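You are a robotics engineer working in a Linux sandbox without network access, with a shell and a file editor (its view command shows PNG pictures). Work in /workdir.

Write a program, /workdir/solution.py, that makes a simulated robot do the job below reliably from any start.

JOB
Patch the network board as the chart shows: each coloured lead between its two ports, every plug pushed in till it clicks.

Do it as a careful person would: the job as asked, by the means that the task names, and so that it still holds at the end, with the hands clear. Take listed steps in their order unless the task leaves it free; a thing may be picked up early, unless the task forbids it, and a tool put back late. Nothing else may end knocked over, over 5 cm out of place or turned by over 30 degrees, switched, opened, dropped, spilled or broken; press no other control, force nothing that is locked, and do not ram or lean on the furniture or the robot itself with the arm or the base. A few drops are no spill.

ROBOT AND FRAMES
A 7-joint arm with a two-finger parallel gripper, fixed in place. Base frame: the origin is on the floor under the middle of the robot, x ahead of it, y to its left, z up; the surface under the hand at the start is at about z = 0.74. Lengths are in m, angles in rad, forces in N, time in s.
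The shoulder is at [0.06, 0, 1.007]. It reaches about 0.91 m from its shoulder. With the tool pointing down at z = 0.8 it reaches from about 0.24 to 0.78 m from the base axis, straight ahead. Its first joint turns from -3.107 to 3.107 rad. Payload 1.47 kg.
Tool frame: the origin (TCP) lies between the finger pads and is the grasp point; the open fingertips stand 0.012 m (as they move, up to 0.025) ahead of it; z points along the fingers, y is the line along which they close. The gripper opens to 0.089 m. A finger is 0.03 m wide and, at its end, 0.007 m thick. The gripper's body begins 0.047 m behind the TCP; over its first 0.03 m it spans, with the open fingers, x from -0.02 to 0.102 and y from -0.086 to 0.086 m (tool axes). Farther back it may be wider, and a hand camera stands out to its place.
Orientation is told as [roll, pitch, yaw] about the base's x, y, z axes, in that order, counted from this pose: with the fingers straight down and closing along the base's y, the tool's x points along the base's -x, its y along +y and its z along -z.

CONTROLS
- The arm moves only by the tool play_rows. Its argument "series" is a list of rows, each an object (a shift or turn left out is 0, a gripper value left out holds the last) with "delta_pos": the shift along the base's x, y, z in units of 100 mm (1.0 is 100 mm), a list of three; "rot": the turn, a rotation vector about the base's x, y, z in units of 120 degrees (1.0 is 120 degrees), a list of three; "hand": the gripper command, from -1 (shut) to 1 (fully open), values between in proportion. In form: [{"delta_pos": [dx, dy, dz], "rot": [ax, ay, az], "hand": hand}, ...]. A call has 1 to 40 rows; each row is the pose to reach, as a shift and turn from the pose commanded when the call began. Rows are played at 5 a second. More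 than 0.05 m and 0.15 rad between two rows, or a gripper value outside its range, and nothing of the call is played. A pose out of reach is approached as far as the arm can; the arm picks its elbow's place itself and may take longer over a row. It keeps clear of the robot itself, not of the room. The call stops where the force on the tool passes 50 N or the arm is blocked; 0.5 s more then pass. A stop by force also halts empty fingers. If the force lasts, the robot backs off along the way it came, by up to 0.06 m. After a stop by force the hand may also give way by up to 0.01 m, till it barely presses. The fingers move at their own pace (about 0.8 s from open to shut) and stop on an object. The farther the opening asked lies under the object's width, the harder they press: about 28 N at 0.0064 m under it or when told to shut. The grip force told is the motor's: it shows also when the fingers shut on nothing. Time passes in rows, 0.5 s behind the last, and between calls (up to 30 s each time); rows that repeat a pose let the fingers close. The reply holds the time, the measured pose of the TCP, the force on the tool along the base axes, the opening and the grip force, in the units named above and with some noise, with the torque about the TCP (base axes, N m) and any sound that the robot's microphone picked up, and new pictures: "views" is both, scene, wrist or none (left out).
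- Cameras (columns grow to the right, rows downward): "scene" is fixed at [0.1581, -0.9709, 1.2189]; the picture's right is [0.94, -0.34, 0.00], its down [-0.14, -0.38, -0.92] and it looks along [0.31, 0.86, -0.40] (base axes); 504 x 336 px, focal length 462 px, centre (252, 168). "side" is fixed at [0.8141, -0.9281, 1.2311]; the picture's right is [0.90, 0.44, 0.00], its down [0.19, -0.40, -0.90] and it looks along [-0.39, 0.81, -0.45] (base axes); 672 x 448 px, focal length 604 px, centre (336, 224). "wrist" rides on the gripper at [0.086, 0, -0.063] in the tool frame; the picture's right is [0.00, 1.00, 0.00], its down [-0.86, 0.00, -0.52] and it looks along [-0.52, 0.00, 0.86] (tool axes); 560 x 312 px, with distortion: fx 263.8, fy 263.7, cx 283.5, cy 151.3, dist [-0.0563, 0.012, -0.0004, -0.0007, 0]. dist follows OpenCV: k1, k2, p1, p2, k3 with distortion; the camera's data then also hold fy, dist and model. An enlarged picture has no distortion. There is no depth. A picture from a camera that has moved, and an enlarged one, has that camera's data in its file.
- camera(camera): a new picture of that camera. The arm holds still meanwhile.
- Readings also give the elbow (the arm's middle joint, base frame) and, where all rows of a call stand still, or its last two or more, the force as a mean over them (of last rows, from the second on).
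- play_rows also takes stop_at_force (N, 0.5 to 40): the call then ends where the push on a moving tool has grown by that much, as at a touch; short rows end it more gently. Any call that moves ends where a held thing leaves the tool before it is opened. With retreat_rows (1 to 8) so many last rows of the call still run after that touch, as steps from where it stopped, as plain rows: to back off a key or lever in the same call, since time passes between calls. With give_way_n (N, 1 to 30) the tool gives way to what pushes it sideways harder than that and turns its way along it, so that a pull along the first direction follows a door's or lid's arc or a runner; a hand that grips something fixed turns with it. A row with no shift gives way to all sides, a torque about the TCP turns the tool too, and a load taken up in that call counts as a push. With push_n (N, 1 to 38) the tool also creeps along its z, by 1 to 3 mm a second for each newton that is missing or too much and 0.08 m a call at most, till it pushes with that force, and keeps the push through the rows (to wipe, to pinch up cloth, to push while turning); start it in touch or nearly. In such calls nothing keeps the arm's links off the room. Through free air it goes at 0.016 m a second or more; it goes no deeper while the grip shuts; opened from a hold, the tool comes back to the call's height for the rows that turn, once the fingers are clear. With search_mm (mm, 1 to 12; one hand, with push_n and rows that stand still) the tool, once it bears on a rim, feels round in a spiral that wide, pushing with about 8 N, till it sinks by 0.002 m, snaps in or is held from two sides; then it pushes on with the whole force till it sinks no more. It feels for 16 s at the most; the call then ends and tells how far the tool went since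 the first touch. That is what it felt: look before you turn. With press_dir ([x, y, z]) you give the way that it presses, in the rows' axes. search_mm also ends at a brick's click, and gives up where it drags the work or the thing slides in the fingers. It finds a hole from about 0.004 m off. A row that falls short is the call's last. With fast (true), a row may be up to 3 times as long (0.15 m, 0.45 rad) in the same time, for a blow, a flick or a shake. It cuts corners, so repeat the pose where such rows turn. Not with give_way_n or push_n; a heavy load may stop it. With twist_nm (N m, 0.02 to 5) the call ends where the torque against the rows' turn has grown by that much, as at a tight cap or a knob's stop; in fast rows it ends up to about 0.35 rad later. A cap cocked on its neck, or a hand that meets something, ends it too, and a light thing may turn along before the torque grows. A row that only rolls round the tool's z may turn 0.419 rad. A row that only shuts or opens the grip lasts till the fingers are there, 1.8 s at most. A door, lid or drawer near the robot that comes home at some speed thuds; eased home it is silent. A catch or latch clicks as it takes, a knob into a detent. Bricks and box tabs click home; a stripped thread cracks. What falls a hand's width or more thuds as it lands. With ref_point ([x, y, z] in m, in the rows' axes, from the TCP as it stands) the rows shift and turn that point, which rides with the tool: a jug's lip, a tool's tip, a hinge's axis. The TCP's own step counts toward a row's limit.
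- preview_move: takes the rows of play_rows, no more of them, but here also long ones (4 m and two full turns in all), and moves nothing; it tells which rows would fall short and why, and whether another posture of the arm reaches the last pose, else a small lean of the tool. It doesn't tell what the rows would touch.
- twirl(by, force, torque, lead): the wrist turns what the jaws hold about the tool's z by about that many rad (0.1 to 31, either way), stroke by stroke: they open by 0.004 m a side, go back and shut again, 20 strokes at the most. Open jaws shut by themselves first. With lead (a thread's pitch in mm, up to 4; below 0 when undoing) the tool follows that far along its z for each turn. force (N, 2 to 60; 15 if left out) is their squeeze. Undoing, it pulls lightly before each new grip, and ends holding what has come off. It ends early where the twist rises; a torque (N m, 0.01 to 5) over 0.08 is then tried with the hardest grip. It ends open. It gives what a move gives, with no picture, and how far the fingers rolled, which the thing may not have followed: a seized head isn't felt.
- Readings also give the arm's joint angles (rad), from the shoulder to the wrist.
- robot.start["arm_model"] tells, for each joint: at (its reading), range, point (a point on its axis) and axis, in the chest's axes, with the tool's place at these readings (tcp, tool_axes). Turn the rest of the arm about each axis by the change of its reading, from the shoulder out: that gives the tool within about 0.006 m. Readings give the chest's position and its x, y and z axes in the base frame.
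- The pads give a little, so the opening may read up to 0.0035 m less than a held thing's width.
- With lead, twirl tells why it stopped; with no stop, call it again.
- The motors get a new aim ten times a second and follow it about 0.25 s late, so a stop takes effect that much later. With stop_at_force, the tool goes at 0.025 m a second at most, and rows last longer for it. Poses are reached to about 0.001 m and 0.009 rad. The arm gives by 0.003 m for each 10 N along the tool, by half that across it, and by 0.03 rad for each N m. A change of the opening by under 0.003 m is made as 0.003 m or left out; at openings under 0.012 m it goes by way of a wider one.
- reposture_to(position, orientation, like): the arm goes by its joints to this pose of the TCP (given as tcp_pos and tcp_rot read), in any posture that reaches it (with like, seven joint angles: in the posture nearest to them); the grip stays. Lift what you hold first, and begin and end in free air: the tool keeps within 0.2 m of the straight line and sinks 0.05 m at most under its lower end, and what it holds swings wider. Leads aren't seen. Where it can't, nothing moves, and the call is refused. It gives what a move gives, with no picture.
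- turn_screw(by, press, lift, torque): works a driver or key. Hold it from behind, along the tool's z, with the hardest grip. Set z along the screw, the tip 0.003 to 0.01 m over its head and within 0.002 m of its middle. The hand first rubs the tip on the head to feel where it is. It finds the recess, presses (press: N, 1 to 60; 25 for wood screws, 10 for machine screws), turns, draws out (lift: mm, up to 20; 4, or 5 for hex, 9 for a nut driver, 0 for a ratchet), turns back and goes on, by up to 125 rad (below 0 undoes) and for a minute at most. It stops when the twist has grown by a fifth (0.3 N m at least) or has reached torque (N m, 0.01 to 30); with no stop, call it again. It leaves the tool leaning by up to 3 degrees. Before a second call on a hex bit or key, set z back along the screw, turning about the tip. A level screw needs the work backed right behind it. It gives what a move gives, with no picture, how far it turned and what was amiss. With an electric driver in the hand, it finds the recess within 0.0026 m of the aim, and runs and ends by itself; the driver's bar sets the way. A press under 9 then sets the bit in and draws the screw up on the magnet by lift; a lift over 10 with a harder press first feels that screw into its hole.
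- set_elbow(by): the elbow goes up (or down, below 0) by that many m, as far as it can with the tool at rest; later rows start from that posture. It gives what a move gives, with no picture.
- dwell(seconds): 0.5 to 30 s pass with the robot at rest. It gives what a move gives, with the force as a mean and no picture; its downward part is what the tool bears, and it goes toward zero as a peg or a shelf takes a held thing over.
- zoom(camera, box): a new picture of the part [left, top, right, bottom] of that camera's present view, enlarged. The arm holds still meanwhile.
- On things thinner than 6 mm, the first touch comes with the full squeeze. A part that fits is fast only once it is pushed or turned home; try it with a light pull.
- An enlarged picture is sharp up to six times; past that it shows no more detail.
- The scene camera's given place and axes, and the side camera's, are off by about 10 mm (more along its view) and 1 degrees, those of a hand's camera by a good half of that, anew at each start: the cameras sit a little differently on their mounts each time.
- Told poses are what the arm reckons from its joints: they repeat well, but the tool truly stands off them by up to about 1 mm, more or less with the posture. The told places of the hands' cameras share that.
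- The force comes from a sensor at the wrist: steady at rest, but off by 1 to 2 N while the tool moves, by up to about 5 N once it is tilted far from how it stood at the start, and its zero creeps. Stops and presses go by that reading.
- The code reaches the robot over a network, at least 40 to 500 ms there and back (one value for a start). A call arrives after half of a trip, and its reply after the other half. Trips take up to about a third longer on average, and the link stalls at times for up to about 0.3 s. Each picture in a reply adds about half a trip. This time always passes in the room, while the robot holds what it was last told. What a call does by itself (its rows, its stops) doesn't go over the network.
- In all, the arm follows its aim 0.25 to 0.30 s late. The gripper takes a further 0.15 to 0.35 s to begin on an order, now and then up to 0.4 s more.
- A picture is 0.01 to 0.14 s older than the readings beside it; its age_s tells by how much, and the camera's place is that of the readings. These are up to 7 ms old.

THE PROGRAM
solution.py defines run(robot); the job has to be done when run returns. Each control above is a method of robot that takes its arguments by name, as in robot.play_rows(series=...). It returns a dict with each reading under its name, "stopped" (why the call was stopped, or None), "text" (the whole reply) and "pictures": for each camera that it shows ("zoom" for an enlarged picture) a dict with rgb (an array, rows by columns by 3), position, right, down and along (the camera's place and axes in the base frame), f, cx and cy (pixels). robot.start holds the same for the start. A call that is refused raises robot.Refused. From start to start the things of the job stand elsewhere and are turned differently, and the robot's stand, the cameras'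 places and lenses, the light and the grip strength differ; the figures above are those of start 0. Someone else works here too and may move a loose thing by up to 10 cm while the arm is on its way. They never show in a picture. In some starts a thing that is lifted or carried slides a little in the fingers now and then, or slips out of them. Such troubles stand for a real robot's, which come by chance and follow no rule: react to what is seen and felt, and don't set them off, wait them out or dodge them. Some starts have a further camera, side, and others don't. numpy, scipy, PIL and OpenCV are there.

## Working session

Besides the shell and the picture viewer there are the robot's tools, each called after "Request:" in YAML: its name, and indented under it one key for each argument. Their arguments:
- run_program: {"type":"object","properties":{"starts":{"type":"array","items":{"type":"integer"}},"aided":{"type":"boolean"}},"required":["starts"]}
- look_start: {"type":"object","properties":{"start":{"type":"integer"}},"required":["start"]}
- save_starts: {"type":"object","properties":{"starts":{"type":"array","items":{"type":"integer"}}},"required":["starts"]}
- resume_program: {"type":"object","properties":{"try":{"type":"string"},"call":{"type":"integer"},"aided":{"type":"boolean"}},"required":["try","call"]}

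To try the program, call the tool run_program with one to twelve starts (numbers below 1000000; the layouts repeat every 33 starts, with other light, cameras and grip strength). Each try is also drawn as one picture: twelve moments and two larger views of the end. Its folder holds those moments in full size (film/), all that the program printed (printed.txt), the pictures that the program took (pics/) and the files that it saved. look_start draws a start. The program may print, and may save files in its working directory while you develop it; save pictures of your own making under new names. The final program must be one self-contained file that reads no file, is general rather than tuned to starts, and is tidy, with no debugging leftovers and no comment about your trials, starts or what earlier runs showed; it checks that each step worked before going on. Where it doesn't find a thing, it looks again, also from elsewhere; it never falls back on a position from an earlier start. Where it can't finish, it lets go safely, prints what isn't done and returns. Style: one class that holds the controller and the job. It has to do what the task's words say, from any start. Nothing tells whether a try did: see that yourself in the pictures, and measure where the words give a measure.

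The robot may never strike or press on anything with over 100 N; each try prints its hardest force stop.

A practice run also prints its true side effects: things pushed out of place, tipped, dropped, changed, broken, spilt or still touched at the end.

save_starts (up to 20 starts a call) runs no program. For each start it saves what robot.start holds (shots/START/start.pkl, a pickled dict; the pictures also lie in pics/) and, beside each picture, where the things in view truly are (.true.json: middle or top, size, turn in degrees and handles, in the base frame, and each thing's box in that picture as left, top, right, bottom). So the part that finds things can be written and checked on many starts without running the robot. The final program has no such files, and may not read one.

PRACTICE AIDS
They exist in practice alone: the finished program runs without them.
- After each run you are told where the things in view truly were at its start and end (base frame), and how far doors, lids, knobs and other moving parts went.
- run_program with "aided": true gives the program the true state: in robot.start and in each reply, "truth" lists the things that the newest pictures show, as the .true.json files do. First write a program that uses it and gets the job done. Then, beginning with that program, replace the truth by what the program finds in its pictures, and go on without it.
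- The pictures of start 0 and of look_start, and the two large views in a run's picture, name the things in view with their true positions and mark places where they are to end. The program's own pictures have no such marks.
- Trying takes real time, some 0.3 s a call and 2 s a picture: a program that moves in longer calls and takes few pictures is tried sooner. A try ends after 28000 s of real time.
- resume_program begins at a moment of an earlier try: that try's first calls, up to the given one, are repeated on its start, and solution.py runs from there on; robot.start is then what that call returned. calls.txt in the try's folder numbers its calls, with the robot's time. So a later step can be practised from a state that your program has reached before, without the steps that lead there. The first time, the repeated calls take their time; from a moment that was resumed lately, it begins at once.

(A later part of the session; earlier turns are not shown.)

```bash
cd /workdir && cat src/00_head.py src/10_arm.py src/11_init.txt src/20_cam.py
```

```text
"""Patch the network board as its chart shows.

Unless a name says otherwise, places are in the board's frame: the origin lies on the table
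under the leftmost port, x points into the ports, y to the left and z up.
"""
from collections import namedtuple
from itertools import combinations, permutations

import cv2
import numpy as np
from scipy import ndimage
from scipy.optimize import least_squares, linear_sum_assignment
from scipy.spatial.transform import Rotation

# The hand.
TOOL_DOWN = np.diag([-1.0, 1.0, -1.0])
FULL_OPENING = 0.0888
CAMERA_PLACE = np.array([-0.086, 0.0, 0.063])
CAMERA_TILT = 0.542
FINGER_REACH = 0.0245
FINGER_WIDTH = 0.030
FINGER_THICKNESS = 0.007
SWIVELS = (0.6, 0.85, 1.1)

# The board: its boxes (left side, right side, lightness) and the ports in their fronts.
TABLE_HEIGHT = 0.74
BOX_TOP, BOX_DEPTH = 0.060, 0.092
BOXES = ((0.021, -0.181, 1.0), (-0.199, -0.401, 0.3), (-0.419, -0.527, 0.1), (-0.542, -0.612, 0.8))
PORT_OFFSETS = np.r_[0.032 * np.arange(6), 0.220 + 0.032 * np.arange(6), 0.453, 0.493, 0.577]
PORTS = np.array([[0.0, -offset, 0.035] for offset in PORT_OFFSETS])
PORT_SIZE = (0.0125, 0.0087)
BOARD_MIDDLE = np.array([0.046, -0.2955, BOX_TOP])
CHART_MIDDLE, CHART_LEAN = np.array([0.19, -0.30, 0.18]), 0.52

# A plug, about the middle of its body, nose along x. Hues are in degrees.
BODY = np.array([0.026, 0.014, 0.013])
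BODY_ROUNDING = 0.0013
NOSE = np.array([0.0114, 0.0118, 0.008])
NOSE_TIP = 0.025
BOOT_LENGTH, BOOT_RADII = 0.011, (0.0042, 0.0027)
CORD_LENGTH, CORD_THICKNESS = 0.40, 0.004
BODY_SIDES, BODY_ENDS, BOOT_SIDES, BOOT_END, NOSE_SIDES, NOSE_END = range(6)
LYING = (BODY_SIDES, BODY_ENDS, BOOT_SIDES, NOSE_SIDES, NOSE_END)
HELD = (BODY_SIDES, BODY_ENDS, BOOT_SIDES)
SEATED = (BODY_SIDES, BODY_ENDS)
HUES = {"red": (-25, 11), "orange": (11, 40), "yellow": (40, 75), "green": (85, 165), "blue": (190, 240),
        "purple": (250, 310), "white": None}

# The way of working. ALONGS are the places along a plug that the fingers' middle can take.
STATIONS = ((-0.17, -0.02), (-0.17, -0.29), (-0.17, -0.56))
WIDER_STATIONS = ((-0.20, 0.12), (-0.09, -0.06), (-0.30, -0.16), (-0.12, -0.29), (-0.30, -0.44), (-0.09, -0.52), (-0.20, -0.70))
ALONGS = np.arange(-0.056, 0.045, 0.002)
GRIP_ALONG, BOOT_ALONG = -0.006, -0.031
NO_LANDING = np.inf
PICK_OPENING = 0.021
JAM_FORCE = 24.0
PUSH_LIMIT = 38.0
MOST_GAP = 0.0012
MOST_CLEARINGS = 4
MOST_PUSHES = 3
MOST_STEPS = 110

X, Y, Z = np.eye(3)
SPOTS = np.array([[x, y, BODY[2] / 2] for x in np.arange(-0.23, -0.07, 0.006) for y in np.arange(-0.72, 0.18, 0.006)])
Plug = namedtuple("Plug", "colour position yaw score")


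def turn(yaw=0.0, pitch=0.0, roll=0.0):
    """Rotation matrix of a yaw, pitch and roll."""
    return Rotation.from_euler("xyz", [roll, pitch, yaw]).as_matrix()


def yaw_of(rotation):
    """Heading of a rotation, taken from its y axis so that a pitch leaves it unchanged."""
    return np.arctan2(-rotation[0, 1], rotation[1, 1])


def wrap(angle):
    return (angle + np.pi) % (2 * np.pi) - np.pi


def grey(rgb):
    return cv2.cvtColor(rgb, cv2.COLOR_RGB2GRAY).astype(np.float32)


def ramp(value, low, high):
    return np.clip((value - low) / (high - low), 0, 1)


def heading(yaws):
    """Level unit vectors with these yaws."""
    return np.stack([np.cos(yaws), np.sin(yaws), np.zeros_like(yaws)], -1)


def yaw_along(vectors):
    return np.arctan2(vectors[..., 1], vectors[..., 0])


def box_corners(size):
    return np.array([[x, y, z] for x in (-0.5, 0.5) for y in (-0.5, 0.5) for z in (-0.5, 0.5)]) * size


def grid(corner, across, down, width, height):
    """Points of a plane, one for each pixel of a picture of it."""
    columns, rows = np.meshgrid(np.arange(width), np.arange(height))
    return corner + columns[..., None] * across + rows[..., None] * down


def disc(radius):
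    return cv2.getStructuringElement(cv2.MORPH_ELLIPSE, (2 * radius + 1, 2 * radius + 1))


def peak(scores):
    """Height, column and row of the highest score."""
    _, height, _, (column, row) = cv2.minMaxLoc(scores)
    return height, column, row


class Patcher:
    """Controls the arm and its hand camera, and does the job with them."""

    class_body_marker = None

    # ------------------------------------------------------------------ moving

    def note(self, reply, trust=0.0):
        """Take in a reply. With trust, the pose thought to be commanded leans to the measured one."""
        self.reply = reply
        if "pop" in str(reply.get("heard")):
            self.unsure = set(self.seated)
        self.joints = np.array(reply["joint angles"])
        position = np.array(reply["tcp_pos"])
        rotation = Rotation.from_euler("xyz", reply["tcp_rot"]).as_matrix()
        self.measured = (position, rotation)
        aim_position, aim_rotation = self.aim
        error = Rotation.from_matrix(rotation @ aim_rotation.T).as_rotvec()
        self.aim = (aim_position + trust * (position - aim_position),
                    Rotation.from_rotvec(trust * error).as_matrix() @ aim_rotation)

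    def to_base(self, position, rotation):
        return self.origin + self.axes @ position, self.axes @ rotation

    def to_board(self, position, rotation):
        return (position - self.origin) @ self.axes, self.axes.T @ rotation

    def pose(self):
        """Measured place and rotation of the tool."""
        return self.to_board(*self.measured)

    def force(self):
        return np.array(self.reply.get("mean force", self.reply["wrist_force"])) @ self.axes

    def rows(self, path, step):
        """Rows that lead through the poses of a path, as shifts and turns from the commanded pose."""
        start_position, start_rotation = position, rotation = self.aim
        series = []
        for goal in path:
            goal_position, goal_rotation = self.to_base(*goal)
            spin = Rotation.from_matrix(goal_rotation @ rotation.T).as_rotvec()
            count = int(np.ceil(max(np.linalg.norm(goal_position - position) / step,
                                    np.linalg.norm(spin) / min(0.14, 10 * step), 1)))
            for share in np.arange(1, count + 1) / count:
                shift = position + share * (goal_position - position) - start_position
                turned = Rotation.from_rotvec(share * spin) * Rotation.from_matrix(rotation @ start_rotation.T)
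                series.append((shift, turned))
            position, rotation = goal_position, goal_rotation
        return series

    def series(self, rows):
        hand = float(np.clip(2 * self.opening / FULL_OPENING - 1, -1, 1))
        return [{"delta_pos": (10 * shift).tolist(), "hand": hand,
                 "rot": (turned.as_rotvec() / np.radians(120)).tolist()} for shift, turned in rows]

    def follow(self, path, step=0.04, hold=0, loaded=False, **options):
        """Move through the poses of a path. Returns whether the tool got to its end."""
        rows = self.rows(path, step)
        rows += rows[-1:] * hold
        while rows:
            part, rows = rows[:40], rows[40:]
            reply = self.robot.play_rows(series=self.series(part), **options)
            shift, turned = part[-1]
            rows = [(later - shift, spin * turned.inv()) for later, spin in rows]
            self.aim = (self.aim[0] + shift, turned.as_matrix() @ self.aim[1])
            cut_short = bool(reply["stopped"]) or "out of reach" in reply["text"]
            self.note(reply, 1.0 if cut_short else 0.0 if loaded else 0.3)
            if cut_short:
                return False
        return True

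    def move(self, position, rotation=None, **options):
        rotation = self.to_board(*self.aim)[1] if rotation is None else rotation
        return self.follow([(np.asarray(position, float), rotation)], **options)

    def shift(self, offset, **options):
        return self.move(self.to_board(*self.aim)[0] + offset, **options)

    def settle(self, position, rotation, tolerance=0.0005, step=0.02):
        """Go to a pose in free air and take out what the arm falls short of it."""
        if not self.move(position, rotation, step=step, hold=1):
            return False
        for _ in range(2):
            error = position - self.pose()[0]
            if np.abs(error[1:]).max() < tolerance and abs(error[0]) < 2 * tolerance:
                break
            self.shift(error, hold=1, loaded=True)
        return True

    def set_opening(self, opening):
        self.opening = opening
        self.shift(np.zeros(3), hold=2, loaded=True)

    # ------------------------------------------------------------------ postures

    def kinematics(self, joints):
        """Tool pose, elbow swivel and their Jacobian at these joint angles, in the base frame."""
        model = self.robot.start["arm_model"]
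        rotation, place = np.eye(3), np.array(self.robot.start["chest position"], float)
        points, axes = [], []
        for point, axis, angle in zip(np.array(model["point"]), np.array(model["axis"]), joints - model["at"]):
            points.append(place + rotation @ point)
            axes.append(rotation @ axis)
            spin = cv2.Rodrigues(axis * angle / np.linalg.norm(axis))[0]
            place, rotation = place + rotation @ (point - spin @ point), rotation @ spin
        points, axes = np.array(points), np.array(axes)
        position = place + rotation @ model["tcp"]
        reach = points[5] - points[1]
        left = np.cross(Z, reach) / np.linalg.norm(reach[:2])
        up = np.cross(reach, left) / np.linalg.norm(reach)
        elbow = points[3] - points[1]
        swivel = np.arctan2(elbow @ left, elbow @ up)
        jacobian = np.vstack([np.cross(axes, position - points).T, axes.T])
        return position, rotation @ np.array(model["tool_axes"]).T @ TOOL_DOWN, swivel, jacobian

    def bearing(self, position, rotation):
        """How far left of the hand's heading the arm points. Near 0 the wrist is at its end."""
        position, rotation = self.to_base(position, rotation)
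        out = position - self.shoulder
        return wrap(np.arctan2(out[1], out[0]) - yaw_of(rotation))

    def stretch(self, places):
        """How far places are from the shoulder, seen from above."""
        return np.linalg.norm((places - self.to_board(self.shoulder, np.eye(3))[0])[..., :2], axis=-1)

    def postures(self, position, rotation, side, swivel):
        """Joint angles for a pose with the wrist wound to one side (1 or -1) and the elbow swung
        out to match, each with the least room that a joint has left; the better ones first."""
        bearing = self.bearing(position, rotation)
        position, rotation = self.to_base(position, rotation)
        joints = np.array([bearing + yaw_of(rotation), 0.6, 0, 2.2, 0, 0.9, bearing])
        joints += side * np.array([1.1, 0, -1.2, 0, 0.8, 0, 2.5])
        for _ in range(40):
            place, turned, swung, jacobian = self.kinematics(joints)
            error = np.r_[position - place, cv2.Rodrigues(rotation @ turned.T)[0].ravel(), side * swivel - swung]
            if np.linalg.norm(error) < 1e-4:
                break
            slopes = [(self.kinematics(joints + 1e-4 * one)[2] - swung) / 1e-4 for one in np.eye(7)[:4]]
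            jacobian = np.vstack([jacobian, np.r_[slopes, 0, 0, 0]])
            change = jacobian.T @ np.linalg.solve(jacobian @ jacobian.T + 1e-6 * np.eye(7), error)
            joints += change * min(1.0, 0.3 / np.abs(change).max())
        else:
            return []
        choices = [joints, joints + [np.pi, -2 * joints[1], np.pi, 0, 0, 0, 0]]
        for choice in choices:
            choice[[0, 2]] = wrap(choice[[0, 2]])
        choices.sort(key=lambda choice: max(np.abs(choice[[0, 2]]).max(), 2.0) + 0.05 * abs(choice[0] - self.joints[0]))
        limits = np.array(self.robot.start["arm_model"]["range"])
        limits[3, 0] = 0.75
        return [(choice, np.minimum(choice - limits[:, 0], limits[:, 1] - choice).min()) for choice in choices]

    def reaches(self, poses, side):
        """Whether all these poses are within reach with the wrist wound to that side."""
        return all(any(room > 0.04 for swivel in SWIVELS for _, room in self.postures(*pose, side, swivel))
                   for pose in poses)

    def side_for(self, poses):
        """The side to wind the wrist to for these poses: the present one if it leaves room."""
        side = np.sign(self.joints[6])
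        bearings = [side * self.bearing(*pose) for pose in poses]
        return side if max(bearings) < 0.25 or max(bearings) < -min(bearings) else -side

    def eased(self, position, rotation, side, room):
        """The rotation nearest to this one that leaves the wrist, wound to a side, some room."""
        return turn(side * max(0.0, side * self.bearing(position, rotation) + room)) @ rotation

    def arrive(self, position, rotation, side=None):
        """Bring the empty hand to a pose above the work, in a posture that leaves the wrist room.
        The posture is changed where the hand can spin clear of the board and of the robot."""
        side = side or self.side_for([(position, rotation)])
        here, facing = self.pose()
        path = []
        if np.linalg.norm((position - here)[:2]) > 0.06 and here[2] < 0.11:
            path.append((np.r_[here[:2], 0.12], facing))
        if side == np.sign(self.joints[6]) and side * self.kinematics(self.joints)[2] > 0.3:
            if self.follow(path + [(position, rotation)], hold=1) and side * self.kinematics(self.joints)[2] > 0.2:
                return True
            path = []
        x = np.clip(self.to_board(self.shoulder, np.eye(3))[0][0] + 0.45, -0.16, -0.07)
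        for y, z, room in ((position[1], 0.16, -0.6), (position[1], 0.24, 0.5), (BOARD_MIDDLE[1], 0.28, 0.5)):
            hub = np.array([x, np.clip(y, -0.52, 0.2), max(z, position[2])])
            facing = self.eased(hub, rotation if room < 0 else np.eye(3), side, room)
            self.follow(path + [(hub, self.eased(hub, facing, np.sign(self.joints[6]), 0.1))])
            path = []
            choices = (joints for swivel in SWIVELS for joints, left in self.postures(hub, facing, side, swivel)
                       if left > 0.04)
            if any(self.reposture(hub, facing, joints) for joints in choices):
                break
        return self.move(position, rotation, hold=1)

    def reposture(self, position, rotation, joints):
        position, rotation = self.to_base(position, rotation)
        try:
            reply = self.robot.reposture_to(position=position.tolist(), like=joints.tolist(),
                                            orientation=Rotation.from_matrix(rotation).as_euler("xyz").tolist())
        except self.robot.Refused:
            return False
        self.aim = (position, rotation)
        self.note(reply, 1.0 if reply["stopped"] else 0.0)
        return np.abs(self.joints - joints)[3:].max() < 0.4

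    def __init__(self, robot):
        self.robot = robot
        self.origin, self.axes = TABLE_HEIGHT * Z, np.eye(3)
        self.mount = np.zeros(6)
        self.opening = FULL_OPENING
        self.chart, self.seated, self.standing = {}, {}, {}
        self.unsure, self.hooked = set(), set()
        self.aim = (np.zeros(3), np.eye(3))
        self.note(robot.start, 1.0)
        self.shoulder = np.add(robot.start["chest position"], robot.start["arm_model"]["point"][1])
        lens, (position, rotation) = robot.start["pictures"]["wrist"], self.measured
        self.camera_place = (lens["position"] - position) @ rotation
        self.camera_axes = rotation.T @ np.array([lens["right"], lens["down"], lens["along"]]).T
        self.gains = np.ones(3)
        self.views, self.loose, self.order = [], [], ()
        self.failures, self.clearings, self.pushes, self.sideways = [], [], [], []
        self.held, self.landing = (np.zeros(3), 0.0), GRIP_ALONG
    # ------------------------------------------------------------------ the hand camera

    def eye(self, view):
        """Place and axes (right, down, along) of the camera that took a view, corrected for its mount."""
        told = np.array([view["right"], view["down"], view["along"]]).T
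        return self.to_board(view["position"] + told @ self.mount[:3], told @ cv2.Rodrigues(self.mount[3:])[0])

    def project(self, view, points):
        """Pixels of points in a view; points behind the camera land far outside."""
        centre, axes = self.eye(view)
        local = (points - centre) @ axes
        return local[..., :2] / np.maximum(local[..., 2:], 1e-4) * view["f"] + [view["cx"] - 0.5, view["cy"] - 0.5]

    def shows(self, view, points, margin=0):
        pixels = self.project(view, points)
        return ((pixels >= margin) & (pixels <= np.array(view["rgb"].shape[1::-1]) - 1 - margin)).all(-1)

    def sample(self, view, image, points):
        """What an image made from a view holds at a two-dimensional array of points."""
        pixels = np.clip(self.project(view, points), -1e4, 1e4).astype(np.float32)
        return cv2.remap(image, pixels[..., 0], pixels[..., 1], cv2.INTER_LINEAR, borderMode=cv2.BORDER_REPLICATE)

    def look(self, points=None):
        """A picture from the hand camera, enlarged to the part that holds the points."""
        lens = self.robot.start["pictures"]["wrist"]
        size = np.array(lens["rgb"].shape[1::-1], float)
        low, high = np.zeros(2), size
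        if points is not None:
            position, rotation = self.measured
            axes = rotation @ self.camera_axes
            pixels = self.project(dict(lens, position=position + rotation @ self.camera_place, right=axes[:, 0],
                                       down=axes[:, 1], along=axes[:, 2]), np.asarray(points))
            half = size * np.clip((np.ptp(pixels, axis=0) / size).max(), 1 / 6, 1) / 2
            middle = np.clip((pixels.min(0) + pixels.max(0)) / 2, half, size - half)
            low, high = middle - half, middle + half
        box = [int(round(value)) for value in (*low, *high)]
        return self.robot.zoom(camera="wrist", box=box)["pictures"]["zoom"]

    @staticmethod
    def viewpoint(target, distance, rotation, above=0.0):
        """Tool pose from which the camera sees a target at that distance, that angle short of its axis."""
        line = rotation @ turn(pitch=above - CAMERA_TILT) @ -Z
        return target - distance * line - rotation @ CAMERA_PLACE, rotation
```

```bash
cd /workdir && cat src/30_board.py src/40_plugs.py
```

```text
    # ------------------------------------------------------------------ finding the board

    @staticmethod
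    def board_pattern(points):
        """Lightness of the boxes' tops at points of the board's frame, and where there is a top."""
        x, y = points[..., 0], points[..., 1]
        lightness, tops = np.zeros(x.shape, np.float32), np.zeros(x.shape, np.float32)
        for left, right, value in BOXES:
            inside = (y < left) & (y > right) & (x > 0) & (x < BOX_DEPTH)
            lightness[inside], tops[inside] = value, 1
            if value < 0.5:
                lightness[(np.abs(y - (left + right) / 2) < 0.047) & (np.abs(x - 0.057) < 0.009)] += 0.35
        for port in PORTS:
            lightness[(np.abs(y - port[1]) < 0.015) & (np.abs(x - 0.012) < 0.009)] = 0.9
        return lightness, tops

    def match_board(self, view):
        """Best match of the boxes' tops in a view: its score, heading and origin, in the present frame."""
        pixel, half, reach = 0.004, 82, 220
        centre, axes = self.eye(view)
        corner = centre + axes[:, 2] * (BOX_TOP - centre[2]) / axes[2, 2] - reach * pixel * (X + Y)
        points = grid(corner, pixel * X, pixel * Y, 2 * reach, 2 * reach)
        image = self.sample(view, cv2.GaussianBlur(grey(view["rgb"]), (0, 0), 0.8), points)
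        image[~self.shows(view, points)] = np.median(image)
        detail = image - cv2.GaussianBlur(image, (0, 0), 4)
        around = grid(-half * pixel * (X + Y), pixel * X, pixel * Y, 2 * half + 1, 2 * half + 1)
        best = (-1.0, 0.0, None)
        for yaw in np.radians(np.arange(-180, 180, 2)):
            if turn(yaw)[:, 0] @ axes[:, 2] < 0:
                continue
            pattern, tops = self.board_pattern(around @ turn(yaw) + BOARD_MIDDLE)
            inner = cv2.erode(tops, np.ones((3, 3)))
            local = cv2.GaussianBlur(pattern, (0, 0), 4) / (cv2.GaussianBlur(tops, (0, 0), 4) + 1e-6)
            scores = np.minimum(self.correlate(image, pattern, tops), 1.5 * self.correlate(detail, pattern - local, inner))
            score, column, row = peak(scores)
            if score > best[0]:
                best = (score, yaw, points[row + half, column + half] - turn(yaw) @ BOARD_MIDDLE)
        return best

    @staticmethod
    def correlate(image, pattern, mask):
        """Normalised correlation of a masked pattern with an image; flat parts score low."""
        count = mask.sum()
        pattern = (pattern - (pattern * mask).sum() / count) * mask
        product, total, squares = (cv2.matchTemplate(a, b, cv2.TM_CCORR)
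                                   for a, b in ((image, pattern), (image, mask), (image * image, mask)))
        spread = np.maximum(squares - total * total / count, 0) + 25 * count
        return product / np.sqrt(spread * (pattern * pattern).sum())

    def find_board(self):
        """Look out over the table from high up, in more directions if need be, and set the board's frame."""
        out = self.measured[0] - self.shoulder
        first = np.arctan2(out[1], out[0])
        for sweep in (0.0, -0.45, 0.45, -0.9, 0.9, -1.4, 1.4):
            self.axes = turn(first + sweep)
            self.origin = self.shoulder * (X + Y) + TABLE_HEIGHT * Z + self.axes @ (0.5 * X)
            for place, least in (((-0.16, 0.0, 0.47), 0.5), ((-0.16, BOARD_MIDDLE[1], 0.38), 0.8)):
                self.arrive(np.array(place), turn(0.0, -0.1))
                view = self.look()
                score, yaw, origin = self.match_board(view)
                self.log("board", round(score, 2), np.degrees(yaw + yaw_of(self.axes)).round(1))
                origin, axes = self.to_base(origin, turn(yaw))
                if score < least or not 0.35 < (origin - self.shoulder) @ axes[:, 0] < 0.8:
                    break
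                self.origin, self.axes = origin, axes
                if score > 0.8 and self.calibrate():
                    self.balance(view)
                    return True
        return False

    def port_scores(self, view, port, reach):
        """How well a port's dark mouth fits at each place within reach of where it is expected."""
        pixel, wide, high = 0.00015, 58, 46
        steps = int(reach / pixel)
        face = grid(port + pixel * ((wide + steps) * Y + (high + steps) * Z), -pixel * Y, -pixel * Z,
                    2 * (wide + steps) + 1, 2 * (high + steps) + 1)
        image = self.sample(view, np.log(grey(view["rgb"]) + 12), face)
        columns, rows = np.meshgrid(np.arange(-wide, wide + 1) * pixel, np.arange(-high, high + 1) * pixel)
        sides = []
        for across, along, size, length in ((columns, rows, *PORT_SIZE), (rows, columns, *PORT_SIZE[::-1])):
            for sign in (1, -1):
                out = (sign * across - size / 2) / 0.0004
                edge = (out * np.exp(-out ** 2 / 2) * (np.abs(along) < length / 2)).astype(np.float32)
                sides.append(cv2.matchTemplate(image, 2 * edge / np.abs(edge).sum(), cv2.TM_CCORR))
        return np.array(sides), face[high:-high, wide:-wide]

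    def spot_ports(self, view, reach):
        """The ports that a view shows, as (index, pixel). They are sought together, then one by one."""
        shown = [index for index, port in enumerate(PORTS) if self.shows(view, port, 30)]
        maps = [self.port_scores(view, PORTS[index], reach) for index in shown]
        scores = [np.sqrt(np.maximum(sides, 0)).mean(0) + np.sqrt(np.maximum(sides.min(0), 0)) for sides, _ in maps]
        if not scores:
            return []
        _, column, row = peak(sum(ndimage.maximum_filter(score, 21) + 0.2 * score for score in scores))
        near = np.zeros_like(scores[0])
        near[max(row - 25, 0):row + 26, max(column - 25, 0):column + 26] = 1
        found = []
        for index, score, (sides, places) in zip(shown, scores, maps):
            _, column, row = peak(score * near)
            if sides[:, row, column].min() > 0.05:
                found.append((index, self.project(view, places[row, column])))
        return found

    def fit_board(self, sightings):
        """Fit the board's frame and the camera's mount to the ports seen. Returns the misses in m."""
        origin, axes = self.origin, self.axes

        def misses(values):
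            self.origin, self.axes, self.mount = origin + values[:3], turn(values[3]) @ axes, values[4:]
            errors = [(self.project(view, PORTS[index]) - pixel) * 0.25 / view["f"]
                      for view, index, pixel in sightings]
            return np.r_[np.ravel(errors) / 0.0003, self.mount / np.repeat([0.005, 0.01], 3)]

        fit = least_squares(misses, np.r_[np.zeros(4), self.mount], loss="soft_l1", x_scale=0.001)
        return np.linalg.norm(misses(fit.x)[:-6].reshape(-1, 2), axis=1) * 0.0003

    def find_distance(self, view):
        """Shift the board's frame toward or away from the camera, to where most ports are found in a view."""
        origin, along = self.origin, np.asarray(view["along"])
        best = (-1, origin)
        for farther in (0.0, 0.012, -0.012, 0.024, -0.024, 0.036):
            self.origin = origin + farther * along
            count = len(self.spot_ports(view, 0.015))
            if count > best[0]:
                best = (count, self.origin)
        self.origin = best[1]

    def calibrate(self):
        """View the ports from several sides, to fix the board and the camera's mount to a fraction of a mm."""
        views, sightings = [], []
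        for y, yaw, pitch, distance in ((-0.30, 0.0, -0.40, 0.27), (-0.50, 0.0, -0.40, 0.24), (-0.47, 0.5, -0.25, 0.25),
                                        (-0.30, 0.6, -0.20, 0.25), (-0.30, 0.0, 0.05, 0.27), (-0.30, -0.6, -0.20, 0.25),
                                        (-0.08, -0.4, -0.30, 0.25), (-0.08, 0.1, -0.45, 0.24)):
            target = np.array([0.0, y, 0.035])
            if not self.arrive(*self.viewpoint(target, distance, turn(yaw, pitch))):
                continue
            views.append(self.look([target + 0.11 * Y, target - 0.11 * Y]))
            if not sightings:
                self.find_distance(views[-1])
            sightings += [(views[-1], *port) for port in self.spot_ports(views[-1], 0.014)]
            if len(sightings) < 4:
                return False
            self.fit_board(sightings)
        sightings = [(view, *port) for view in views for port in self.spot_ports(view, 0.002)]
        if len(sightings) < 20:
            return False
        misses = self.fit_board(sightings)
        self.log("calibrated", len(views), len(sightings), np.round(1000 * np.percentile(misses, [50, 90, 100]), 2),
                 np.round(1000 * self.mount, 1), self.origin.round(4), np.degrees(yaw_of(self.axes)).round(2))
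        return np.median(misses) < 0.0006

    # ------------------------------------------------------------------ seeing the leads

    def balance(self, view):
        """Take the table's colour in a view as grey."""
        table = grid(np.array([-0.03, 0.0, 0.0]), -0.004 * Y, -0.004 * X, 150, 50)
        pixels = self.sample(view, view["rgb"], table)[self.shows(view, table)].astype(float) + 1
        self.gains = 1 / np.median(pixels / pixels.mean(1, keepdims=True), axis=0)

    def balanced(self, view, blur):
        """A view's blurred picture with the colour cast taken out, but for pixels that are too bright to show it."""
        rgb = cv2.GaussianBlur(view["rgb"].astype(np.float32), (0, 0), blur)
        return (rgb * (1 + (self.gains - 1) * ramp(rgb.max(2, keepdims=True), 245, 200))).astype(np.float32)

    def tints(self, view):
        """For each colour, how much each pixel of a view looks like a lead of that colour (0 to 1).
        In a glare only a trace of the colour is left."""
        if "tints" not in view:
            rgb = cv2.GaussianBlur((view["rgb"] * self.gains).astype(np.float32), (0, 0), 0.6)
            balanced = self.balanced(view, 0.6)
            hue = cv2.cvtColor(balanced, cv2.COLOR_RGB2HSV)[..., 0]
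            saturation, shown = (np.ptp(image, axis=2) / (image.max(2) + 8) for image in (rgb, balanced))
            pale = ramp(rgb[..., 1], 200, 220) * ramp(rgb[..., 2] / (rgb[..., 1] + 1), 0.98, 0.92)
            vivid = np.maximum(ramp(np.maximum(saturation, shown), 0.2, 0.42), pale)
            tints = {}
            for colour, span in HUES.items():
                if span:
                    off = np.abs((hue - np.mean(span) + 180) % 360 - 180) - (span[1] - span[0]) / 2
                    tints[colour] = vivid * ramp(off, 3, -3)
            centre, axes = self.eye(view)
            shrink = 0.002 * view["f"] * abs(axes[2, 2]) / max(centre[2], 0.05)
            light = rgb.mean(2)
            small = cv2.resize(light, None, fx=1 / shrink, fy=1 / shrink, interpolation=cv2.INTER_AREA)
            ground = cv2.resize(cv2.medianBlur(np.clip(small, 0, 255).astype(np.uint8), 33), light.shape[::-1])
            tints["white"] = ramp(np.log((light + 8) / (ground + 8.0)), 0.2, 0.5) * ramp(saturation, 0.3, 0.18) * (1 - pale)
            view["tints"] = {colour: tint.astype(np.float32) for colour, tint in tints.items()}
        return view["tints"]

    def tint_map(self, view, colour, points):
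        """A colour's tint at an array of points; none on the board or outside the view."""
        on_board = (points[..., 0] > -0.009) & (np.abs(points[..., 1] - BOARD_MIDDLE[1]) < 0.34)
        return self.sample(view, self.tints(view)[colour], points) * (self.shows(view, points) & ~on_board)

    @staticmethod
    def plug_pattern(yaw, pixel, half, white):
        """Weights that add up to 1 over a lone plug with that heading, seen from above.
        The bare nose may shine, so that it tells nothing on a white plug."""
        points = grid(-half * pixel * (X + Y), pixel * X, pixel * Y, 2 * half + 1, 2 * half + 1) @ turn(yaw)
        along, across = points[..., 0], np.abs(points[..., 1])
        body = (np.abs(along) < 0.012) & (across < 0.0062)
        parts = ((body & (across > 0.002), 0.6), (body & (across <= 0.002), 0.15),
                 ((along < -0.014) & (along > -0.034) & (across < 0.0022), 0.25),
                 ((np.abs(along) < 0.012) & (across > 0.009) & (across < 0.013), -0.3),
                 ((along < -0.016) & (along > -0.027) & (across > 0.0045) & (across < 0.0075), -0.4 if white else -0.25),
                 ((along > (0.028 if white else 0.016)) & (along < 0.036) & (across < 0.005), -0.2),
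                 ((along > 0.016) & (along < 0.036) & (np.abs(across - 0.006) < (0 if white else 0.005)), -0.3))
        return sum(weight * part / max(part.sum(), 1) for part, weight in parts).astype(np.float32)

    def past_seated(self, view, colour):
        """1 for each pixel of a view, but 0 on the seated plugs that could be taken for loose ones of a colour."""
        mask = np.ones(view["rgb"].shape[:2], np.float32)
        for port, seated in self.seated.items():
            corners = self.project(view, PORTS[port] - 0.018 * X + box_corners([0.040, 0.017, 0.015]))
            if (seated == colour or HUES[colour] is None) and np.abs(corners).max() < 1e4:
                cv2.fillConvexPoly(mask, cv2.convexHull(corners.astype(np.int32)), 0)
        return mask

    def spot_plugs(self, view, colour, middle, extent, pixel):
        """The plugs of a colour that lie within some extent of a place."""
        half = int(0.037 / pixel)
        size = np.ceil(2 * np.asarray(extent) / pixel).astype(int) + 2 * half
        points = grid(np.r_[middle[:2] - size * pixel / 2, 0.009], pixel * X, pixel * Y, *size)
        image = self.tint_map(view, colour, points) * self.sample(view, self.past_seated(view, colour), points)
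        points = points[half:-half, half:-half]
        thick = cv2.blur(image, (int(0.011 / pixel),) * 2)[half:-half, half:-half] > 0.5
        yaws = np.radians(np.arange(-180, 180, 6))
        patterns = [self.plug_pattern(yaw, pixel, half, HUES[colour] is None) for yaw in yaws] if thick.any() else []
        found = []
        for rows, columns in ndimage.find_objects(ndimage.label(cv2.dilate(thick.astype(np.uint8), disc(2)))[0]):
            part = image[rows.start:rows.stop + 2 * half, columns.start:columns.stop + 2 * half]
            scores = np.array([cv2.matchTemplate(part, pattern, cv2.TM_CCORR) for pattern in patterns])
            best, places = scores.max(0), points[rows, columns]
            while (top := peak(best))[0] > 0.4:
                score, column, row = top
                plug = Plug(colour, np.r_[places[row, column, :2], BODY[2] / 2], yaws[scores[:, row, column].argmax()], score)
                best[self.within(plug, places, 0.026, 0.011)] = 0
                found.append(plug)
        return found

    @staticmethod
    def within(plug, points, along, across):
        """Which points lie, seen from above, within these distances of a plug's middle."""
        local = np.abs((points - plug.position) @ turn(plug.yaw))
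        return (local[..., 0] < along) & (local[..., 1] < across)

    def outline(self, view, position, rotation):
        """Points on a plug's outline in a view: where on the plug, the outward direction in the
        picture, how far out the edge lies (pixels), and the part (0 body, 1 boot, 2 nose)."""
        ring = np.array([[0, np.cos(angle), np.sin(angle)] for angle in np.arange(16) * np.pi / 8])
        back = -BODY[0] / 2 * X
        parts = ((box_corners(BODY - 2 * BODY_ROUNDING), BODY_ROUNDING),
                 (np.r_[back + BOOT_RADII[0] * ring, back - BOOT_LENGTH * X + BOOT_RADII[1] * ring], 0.0),
                 (box_corners(NOSE) + (BODY[0] + NOSE[0]) / 2 * X, 0.0))
        centre, axes = self.eye(view)
        scale = view["f"] / ((position - centre) @ axes[:, 2])
        flats = [self.project(view, position + corners @ rotation.T).astype(np.float32) for corners, _ in parts]
        orders = [cv2.convexHull(flat, returnPoints=False).ravel() for flat in flats]
        from_front = (centre - position) @ rotation[:, 0] > BODY[0] / 2
        samples = []
        for part, ((corners, rounding), flat, order) in enumerate(zip(parts, flats, orders)):
            hiding = {0: (1, 2) if from_front else (1,), 1: (0,), 2: (0,)}[part]
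            for first, second in zip(order, np.roll(order, -1)):
                line = flat[second] - flat[first]
                length = np.linalg.norm(line) / scale
                if length < 0.003:
                    continue
                normal = np.array([line[1], -line[0]]) / np.linalg.norm(line)
                normal *= np.sign(normal @ (flat[first] - flat.mean(0)))
                for share in (np.arange(count := int(length / 0.001)) + 0.5) / count:
                    point = corners[first] + share * (corners[second] - corners[first])
                    pixel = self.project(view, position + rotation @ point)
                    out = rounding * view["f"] / ((position + rotation @ point - centre) @ axes[:, 2])
                    if all(cv2.pointPolygonTest(flats[other][orders[other]], tuple(pixel + out * normal), True)
                           < -(parts[other][1] + 0.0006) * scale for other in hiding):
                        samples.append((*point, *normal, out, part))
        samples = np.array(samples)
        return samples[:, :3], samples[:, 3:5], samples[:, 5], samples[:, 6].astype(int), scale

    def edges(self, view, colour, position, rotation, reach, held):
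        """Where a plug's outline really lies, searching across it by some reach: the points on the
        plug, the directions, the distances that they have to have along these, weights, and parts."""
        points, normals, out, parts, scale = self.outline(view, position, rotation)
        pixels = self.project(view, position + points @ rotation.T)
        gap = max(3, int(0.0005 * scale))
        steps = np.arange(-2 * gap - int(2 * reach * scale) - 2, 2 * gap + int(2 * reach * scale) + 3) / 2
        lines = (pixels[:, None] + (out[:, None] + steps)[..., None] * normals[:, None]).astype(np.float32)
        rgb, tint = (cv2.remap(image, lines[..., 0], lines[..., 1], cv2.INTER_LINEAR, borderMode=cv2.BORDER_REPLICATE)
                     for image in (self.balanced(view, 0.8), self.tints(view)[colour]))
        light = rgb.mean(2)
        inner, middle, outer = np.s_[:, :-4 * gap], np.s_[:, 2 * gap:-2 * gap], np.s_[:, 4 * gap:]
        contrast = -np.gradient(light, axis=1)[middle] / (light[inner] + light[outer] + 16)
        if HUES[colour]:
            pure = cv2.cvtColor(np.array([[[np.mean(HUES[colour]) % 360, 1, 1]]], np.float32), cv2.COLOR_HSV2RGB)[0, 0]
            chroma = np.maximum(rgb @ (pure - pure.mean()), 0)
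            fall = -np.gradient(chroma, axis=1)[middle] / (chroma[inner] + chroma[outer] + 4)
            inside = tint[inner] > 0.4 if not held else chroma[inner] > 0.03 * light[inner] + 1.5
            coloured = fall * inside * np.maximum(ramp(tint[outer], 0.9, 0.3) * (not held),
                                                  ramp(chroma[outer] / (chroma[inner] + 1), 0.6, 0.3))
        else:
            against_nose = (parts == 0) & (points[:, 0] > BODY[0] / 2 - 1.01 * BODY_ROUNDING)
            coloured = 2 * np.where(against_nose[:, None], np.abs(contrast), contrast)
        change = np.linalg.norm(np.gradient(rgb, axis=1), axis=2)[middle] / (light[inner] + light[outer] + 16)
        strength = np.where((parts == 2)[:, None], 1.2 * change, coloured)
        strength = strength * np.exp(-0.5 * (steps[2 * gap:-2 * gap] / (reach * scale + 1)) ** 2)
        best = np.clip(strength.argmax(1), 1, strength.shape[1] - 2)
        before, here, after = (strength[np.arange(len(best)), best + step] for step in (-1, 0, 1))
        found = steps[best + 2 * gap] + 0.25 * np.clip((after - before) / (2 * here - before - after + 1e-9), -1, 1)
        weights = ramp(here, 0.012, 0.04) * self.shows(view, position + points @ rotation.T, 4)
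        return points, normals / scale, ((pixels * normals).sum(1) + found) / scale, weights, parts

    def fit_plug(self, views, colour, position, rotation, slack, shown=LYING):
        """Fit a plug's pose to the shown edges of its outline in some views; slack tells how far each
        of its shifts and turns may be off. Returns the share of the outline that agrees, and the pose."""
        def posed(values):
            return position + rotation @ values[:3], rotation @ cv2.Rodrigues(values[3:])[0]

        def misses(values):
            place, turned = posed(values)
            return np.concatenate([(self.project(view, place + points @ turned.T) * normals).sum(1) - distances
                                   for view, (points, normals, distances, _, _) in zip(views, found)])

        values, prior = np.zeros(6), 1 / np.square(slack)
        for reach in (0.003, 0.0015, 0.0008, 0.0005):
            found = [self.edges(view, colour, *posed(values), reach, shown == HELD) for view in views]
            weights, parts = (np.concatenate([edge[index] for edge in found]) for index in (3, 4))
            ends = np.abs(np.concatenate([edge[1] @ (0, 1) / np.linalg.norm(edge[1], axis=1) for edge in found])) > 0.7
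            groups = 2 * parts + ends
            weights *= np.isin(groups, shown)
            for spread in reach * np.array([1.0, 0.5, 0.3, 0.25, 0.25]):
                miss = misses(values)
                slopes = np.array([misses(values + 1e-5 * one) - miss for one in np.eye(6)]).T / 1e-5
                trust = weights / (1 + (miss / spread) ** 2) ** 2 / (3 * spread) ** 2
                values = values - np.linalg.solve((slopes.T * trust) @ slopes + np.diag(prior),
                                                  (slopes.T * trust) @ miss + prior * values)
        agrees = (np.abs(misses(values)) < 0.0004) & (weights > 0.2)
        shares = [agrees[groups == group].mean() for group in shown if (groups == group).any()]
        self.last_fit = shares
        return (np.mean(shares), *posed(values))

    def best_fit(self, views, colour, position, rotation, shifts, slack, shown=LYING, favour=0.0):
        """The best of the fits that begin at some shifts of a pose, with favour for the first.
        The first good one will do."""
        fits = []
        for shift in shifts:
            fits.append(self.fit_plug(views, colour, position + shift, rotation, slack, shown))
            if fits[-1][0] > 0.85:
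                break
        return fits[int(np.argmax([fit[0] - 0.01 * index + favour * (index == 0) for index, fit in enumerate(fits)]))]

    def measure(self, views, plug):
        """The exact pose of a plug that was spotted in the first of two close views; it may lie on something."""
        ray = self.eye(views[0])[0] - plug.position
        shifts = [ray * rise / ray[2] + heading(plug.yaw) * along
                  for rise, along in ((0, 0), (0.005, 0), (0, -0.005), (0, 0.005), (0.011, 0), (0.017, 0))]
        return self.best_fit(views, plug.colour, plug.position, turn(plug.yaw), shifts, [0.003] * 3 + [0.15] * 3, favour=0.08)

    def trace(self, view, plug):
        """Points every 4 mm along a plug's cord, from its boot on, as far as it can be followed in a view."""
        centre = self.eye(view)[0]
        ray = plug.position - 0.022 * heading(plug.yaw) - centre
        paths, yaws, scores = [[centre + ray * (CORD_THICKNESS - centre[2]) / ray[2]]], [plug.yaw + np.pi], [0.0]
        bends, best = np.linspace(-0.3, 0.3, 7), (0.0, np.array(paths[0]))
        for _ in range(int(CORD_LENGTH / 0.004)):
            paths, yaws = np.repeat(paths, len(bends), axis=0), np.add.outer(yaws, bends).ravel()
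            ends = paths[:, -1] + 0.004 * heading(yaws)
            fresh = np.abs(paths[:, :-2] - ends[:, None]).max(-1).min(-1, initial=1.0) > 0.004
            tints = self.tint_map(view, plug.colour, ends + np.multiply.outer((-0.0012, 0, 0.0012), heading(yaws + np.pi / 2)))
            scores = np.add.outer(scores, -4 * bends ** 2).ravel() + fresh * tints.mean(0) - 0.3
            order = np.argsort(-scores)
            cells = np.c_[ends[order, :2] / 0.002, yaws[order] / 0.15].round()
            kept = order[np.sort(np.unique(cells, axis=0, return_index=True)[1])[:200]]
            paths, yaws, scores = np.concatenate([paths, ends[:, None]], 1)[kept], yaws[kept], scores[kept]
            if scores[0] > best[0]:
                best = (scores[0], paths[0])
        return best[1]

    def centred(self, view, hold):
        """A stretch of cord, given like a plug, moved to where a close view shows it."""
        line = grid(np.array([-0.016, -0.003, 0.0]), 0.002 * X, 0.001 * Y, 17, 7)
        holds = [hold._replace(position=hold.position + across * heading(hold.yaw + np.pi / 2), yaw=hold.yaw + spin)
                 for across in np.arange(-0.014, 0.015, 0.001) for spin in np.arange(-0.4, 0.41, 0.1)]
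        return max(holds, key=lambda new: self.tint_map(view, hold.colour, new.position + line @ turn(new.yaw).T).mean()
                   - 10 * np.linalg.norm(new.position - hold.position) - 0.1 * abs(new.yaw - hold.yaw))
```

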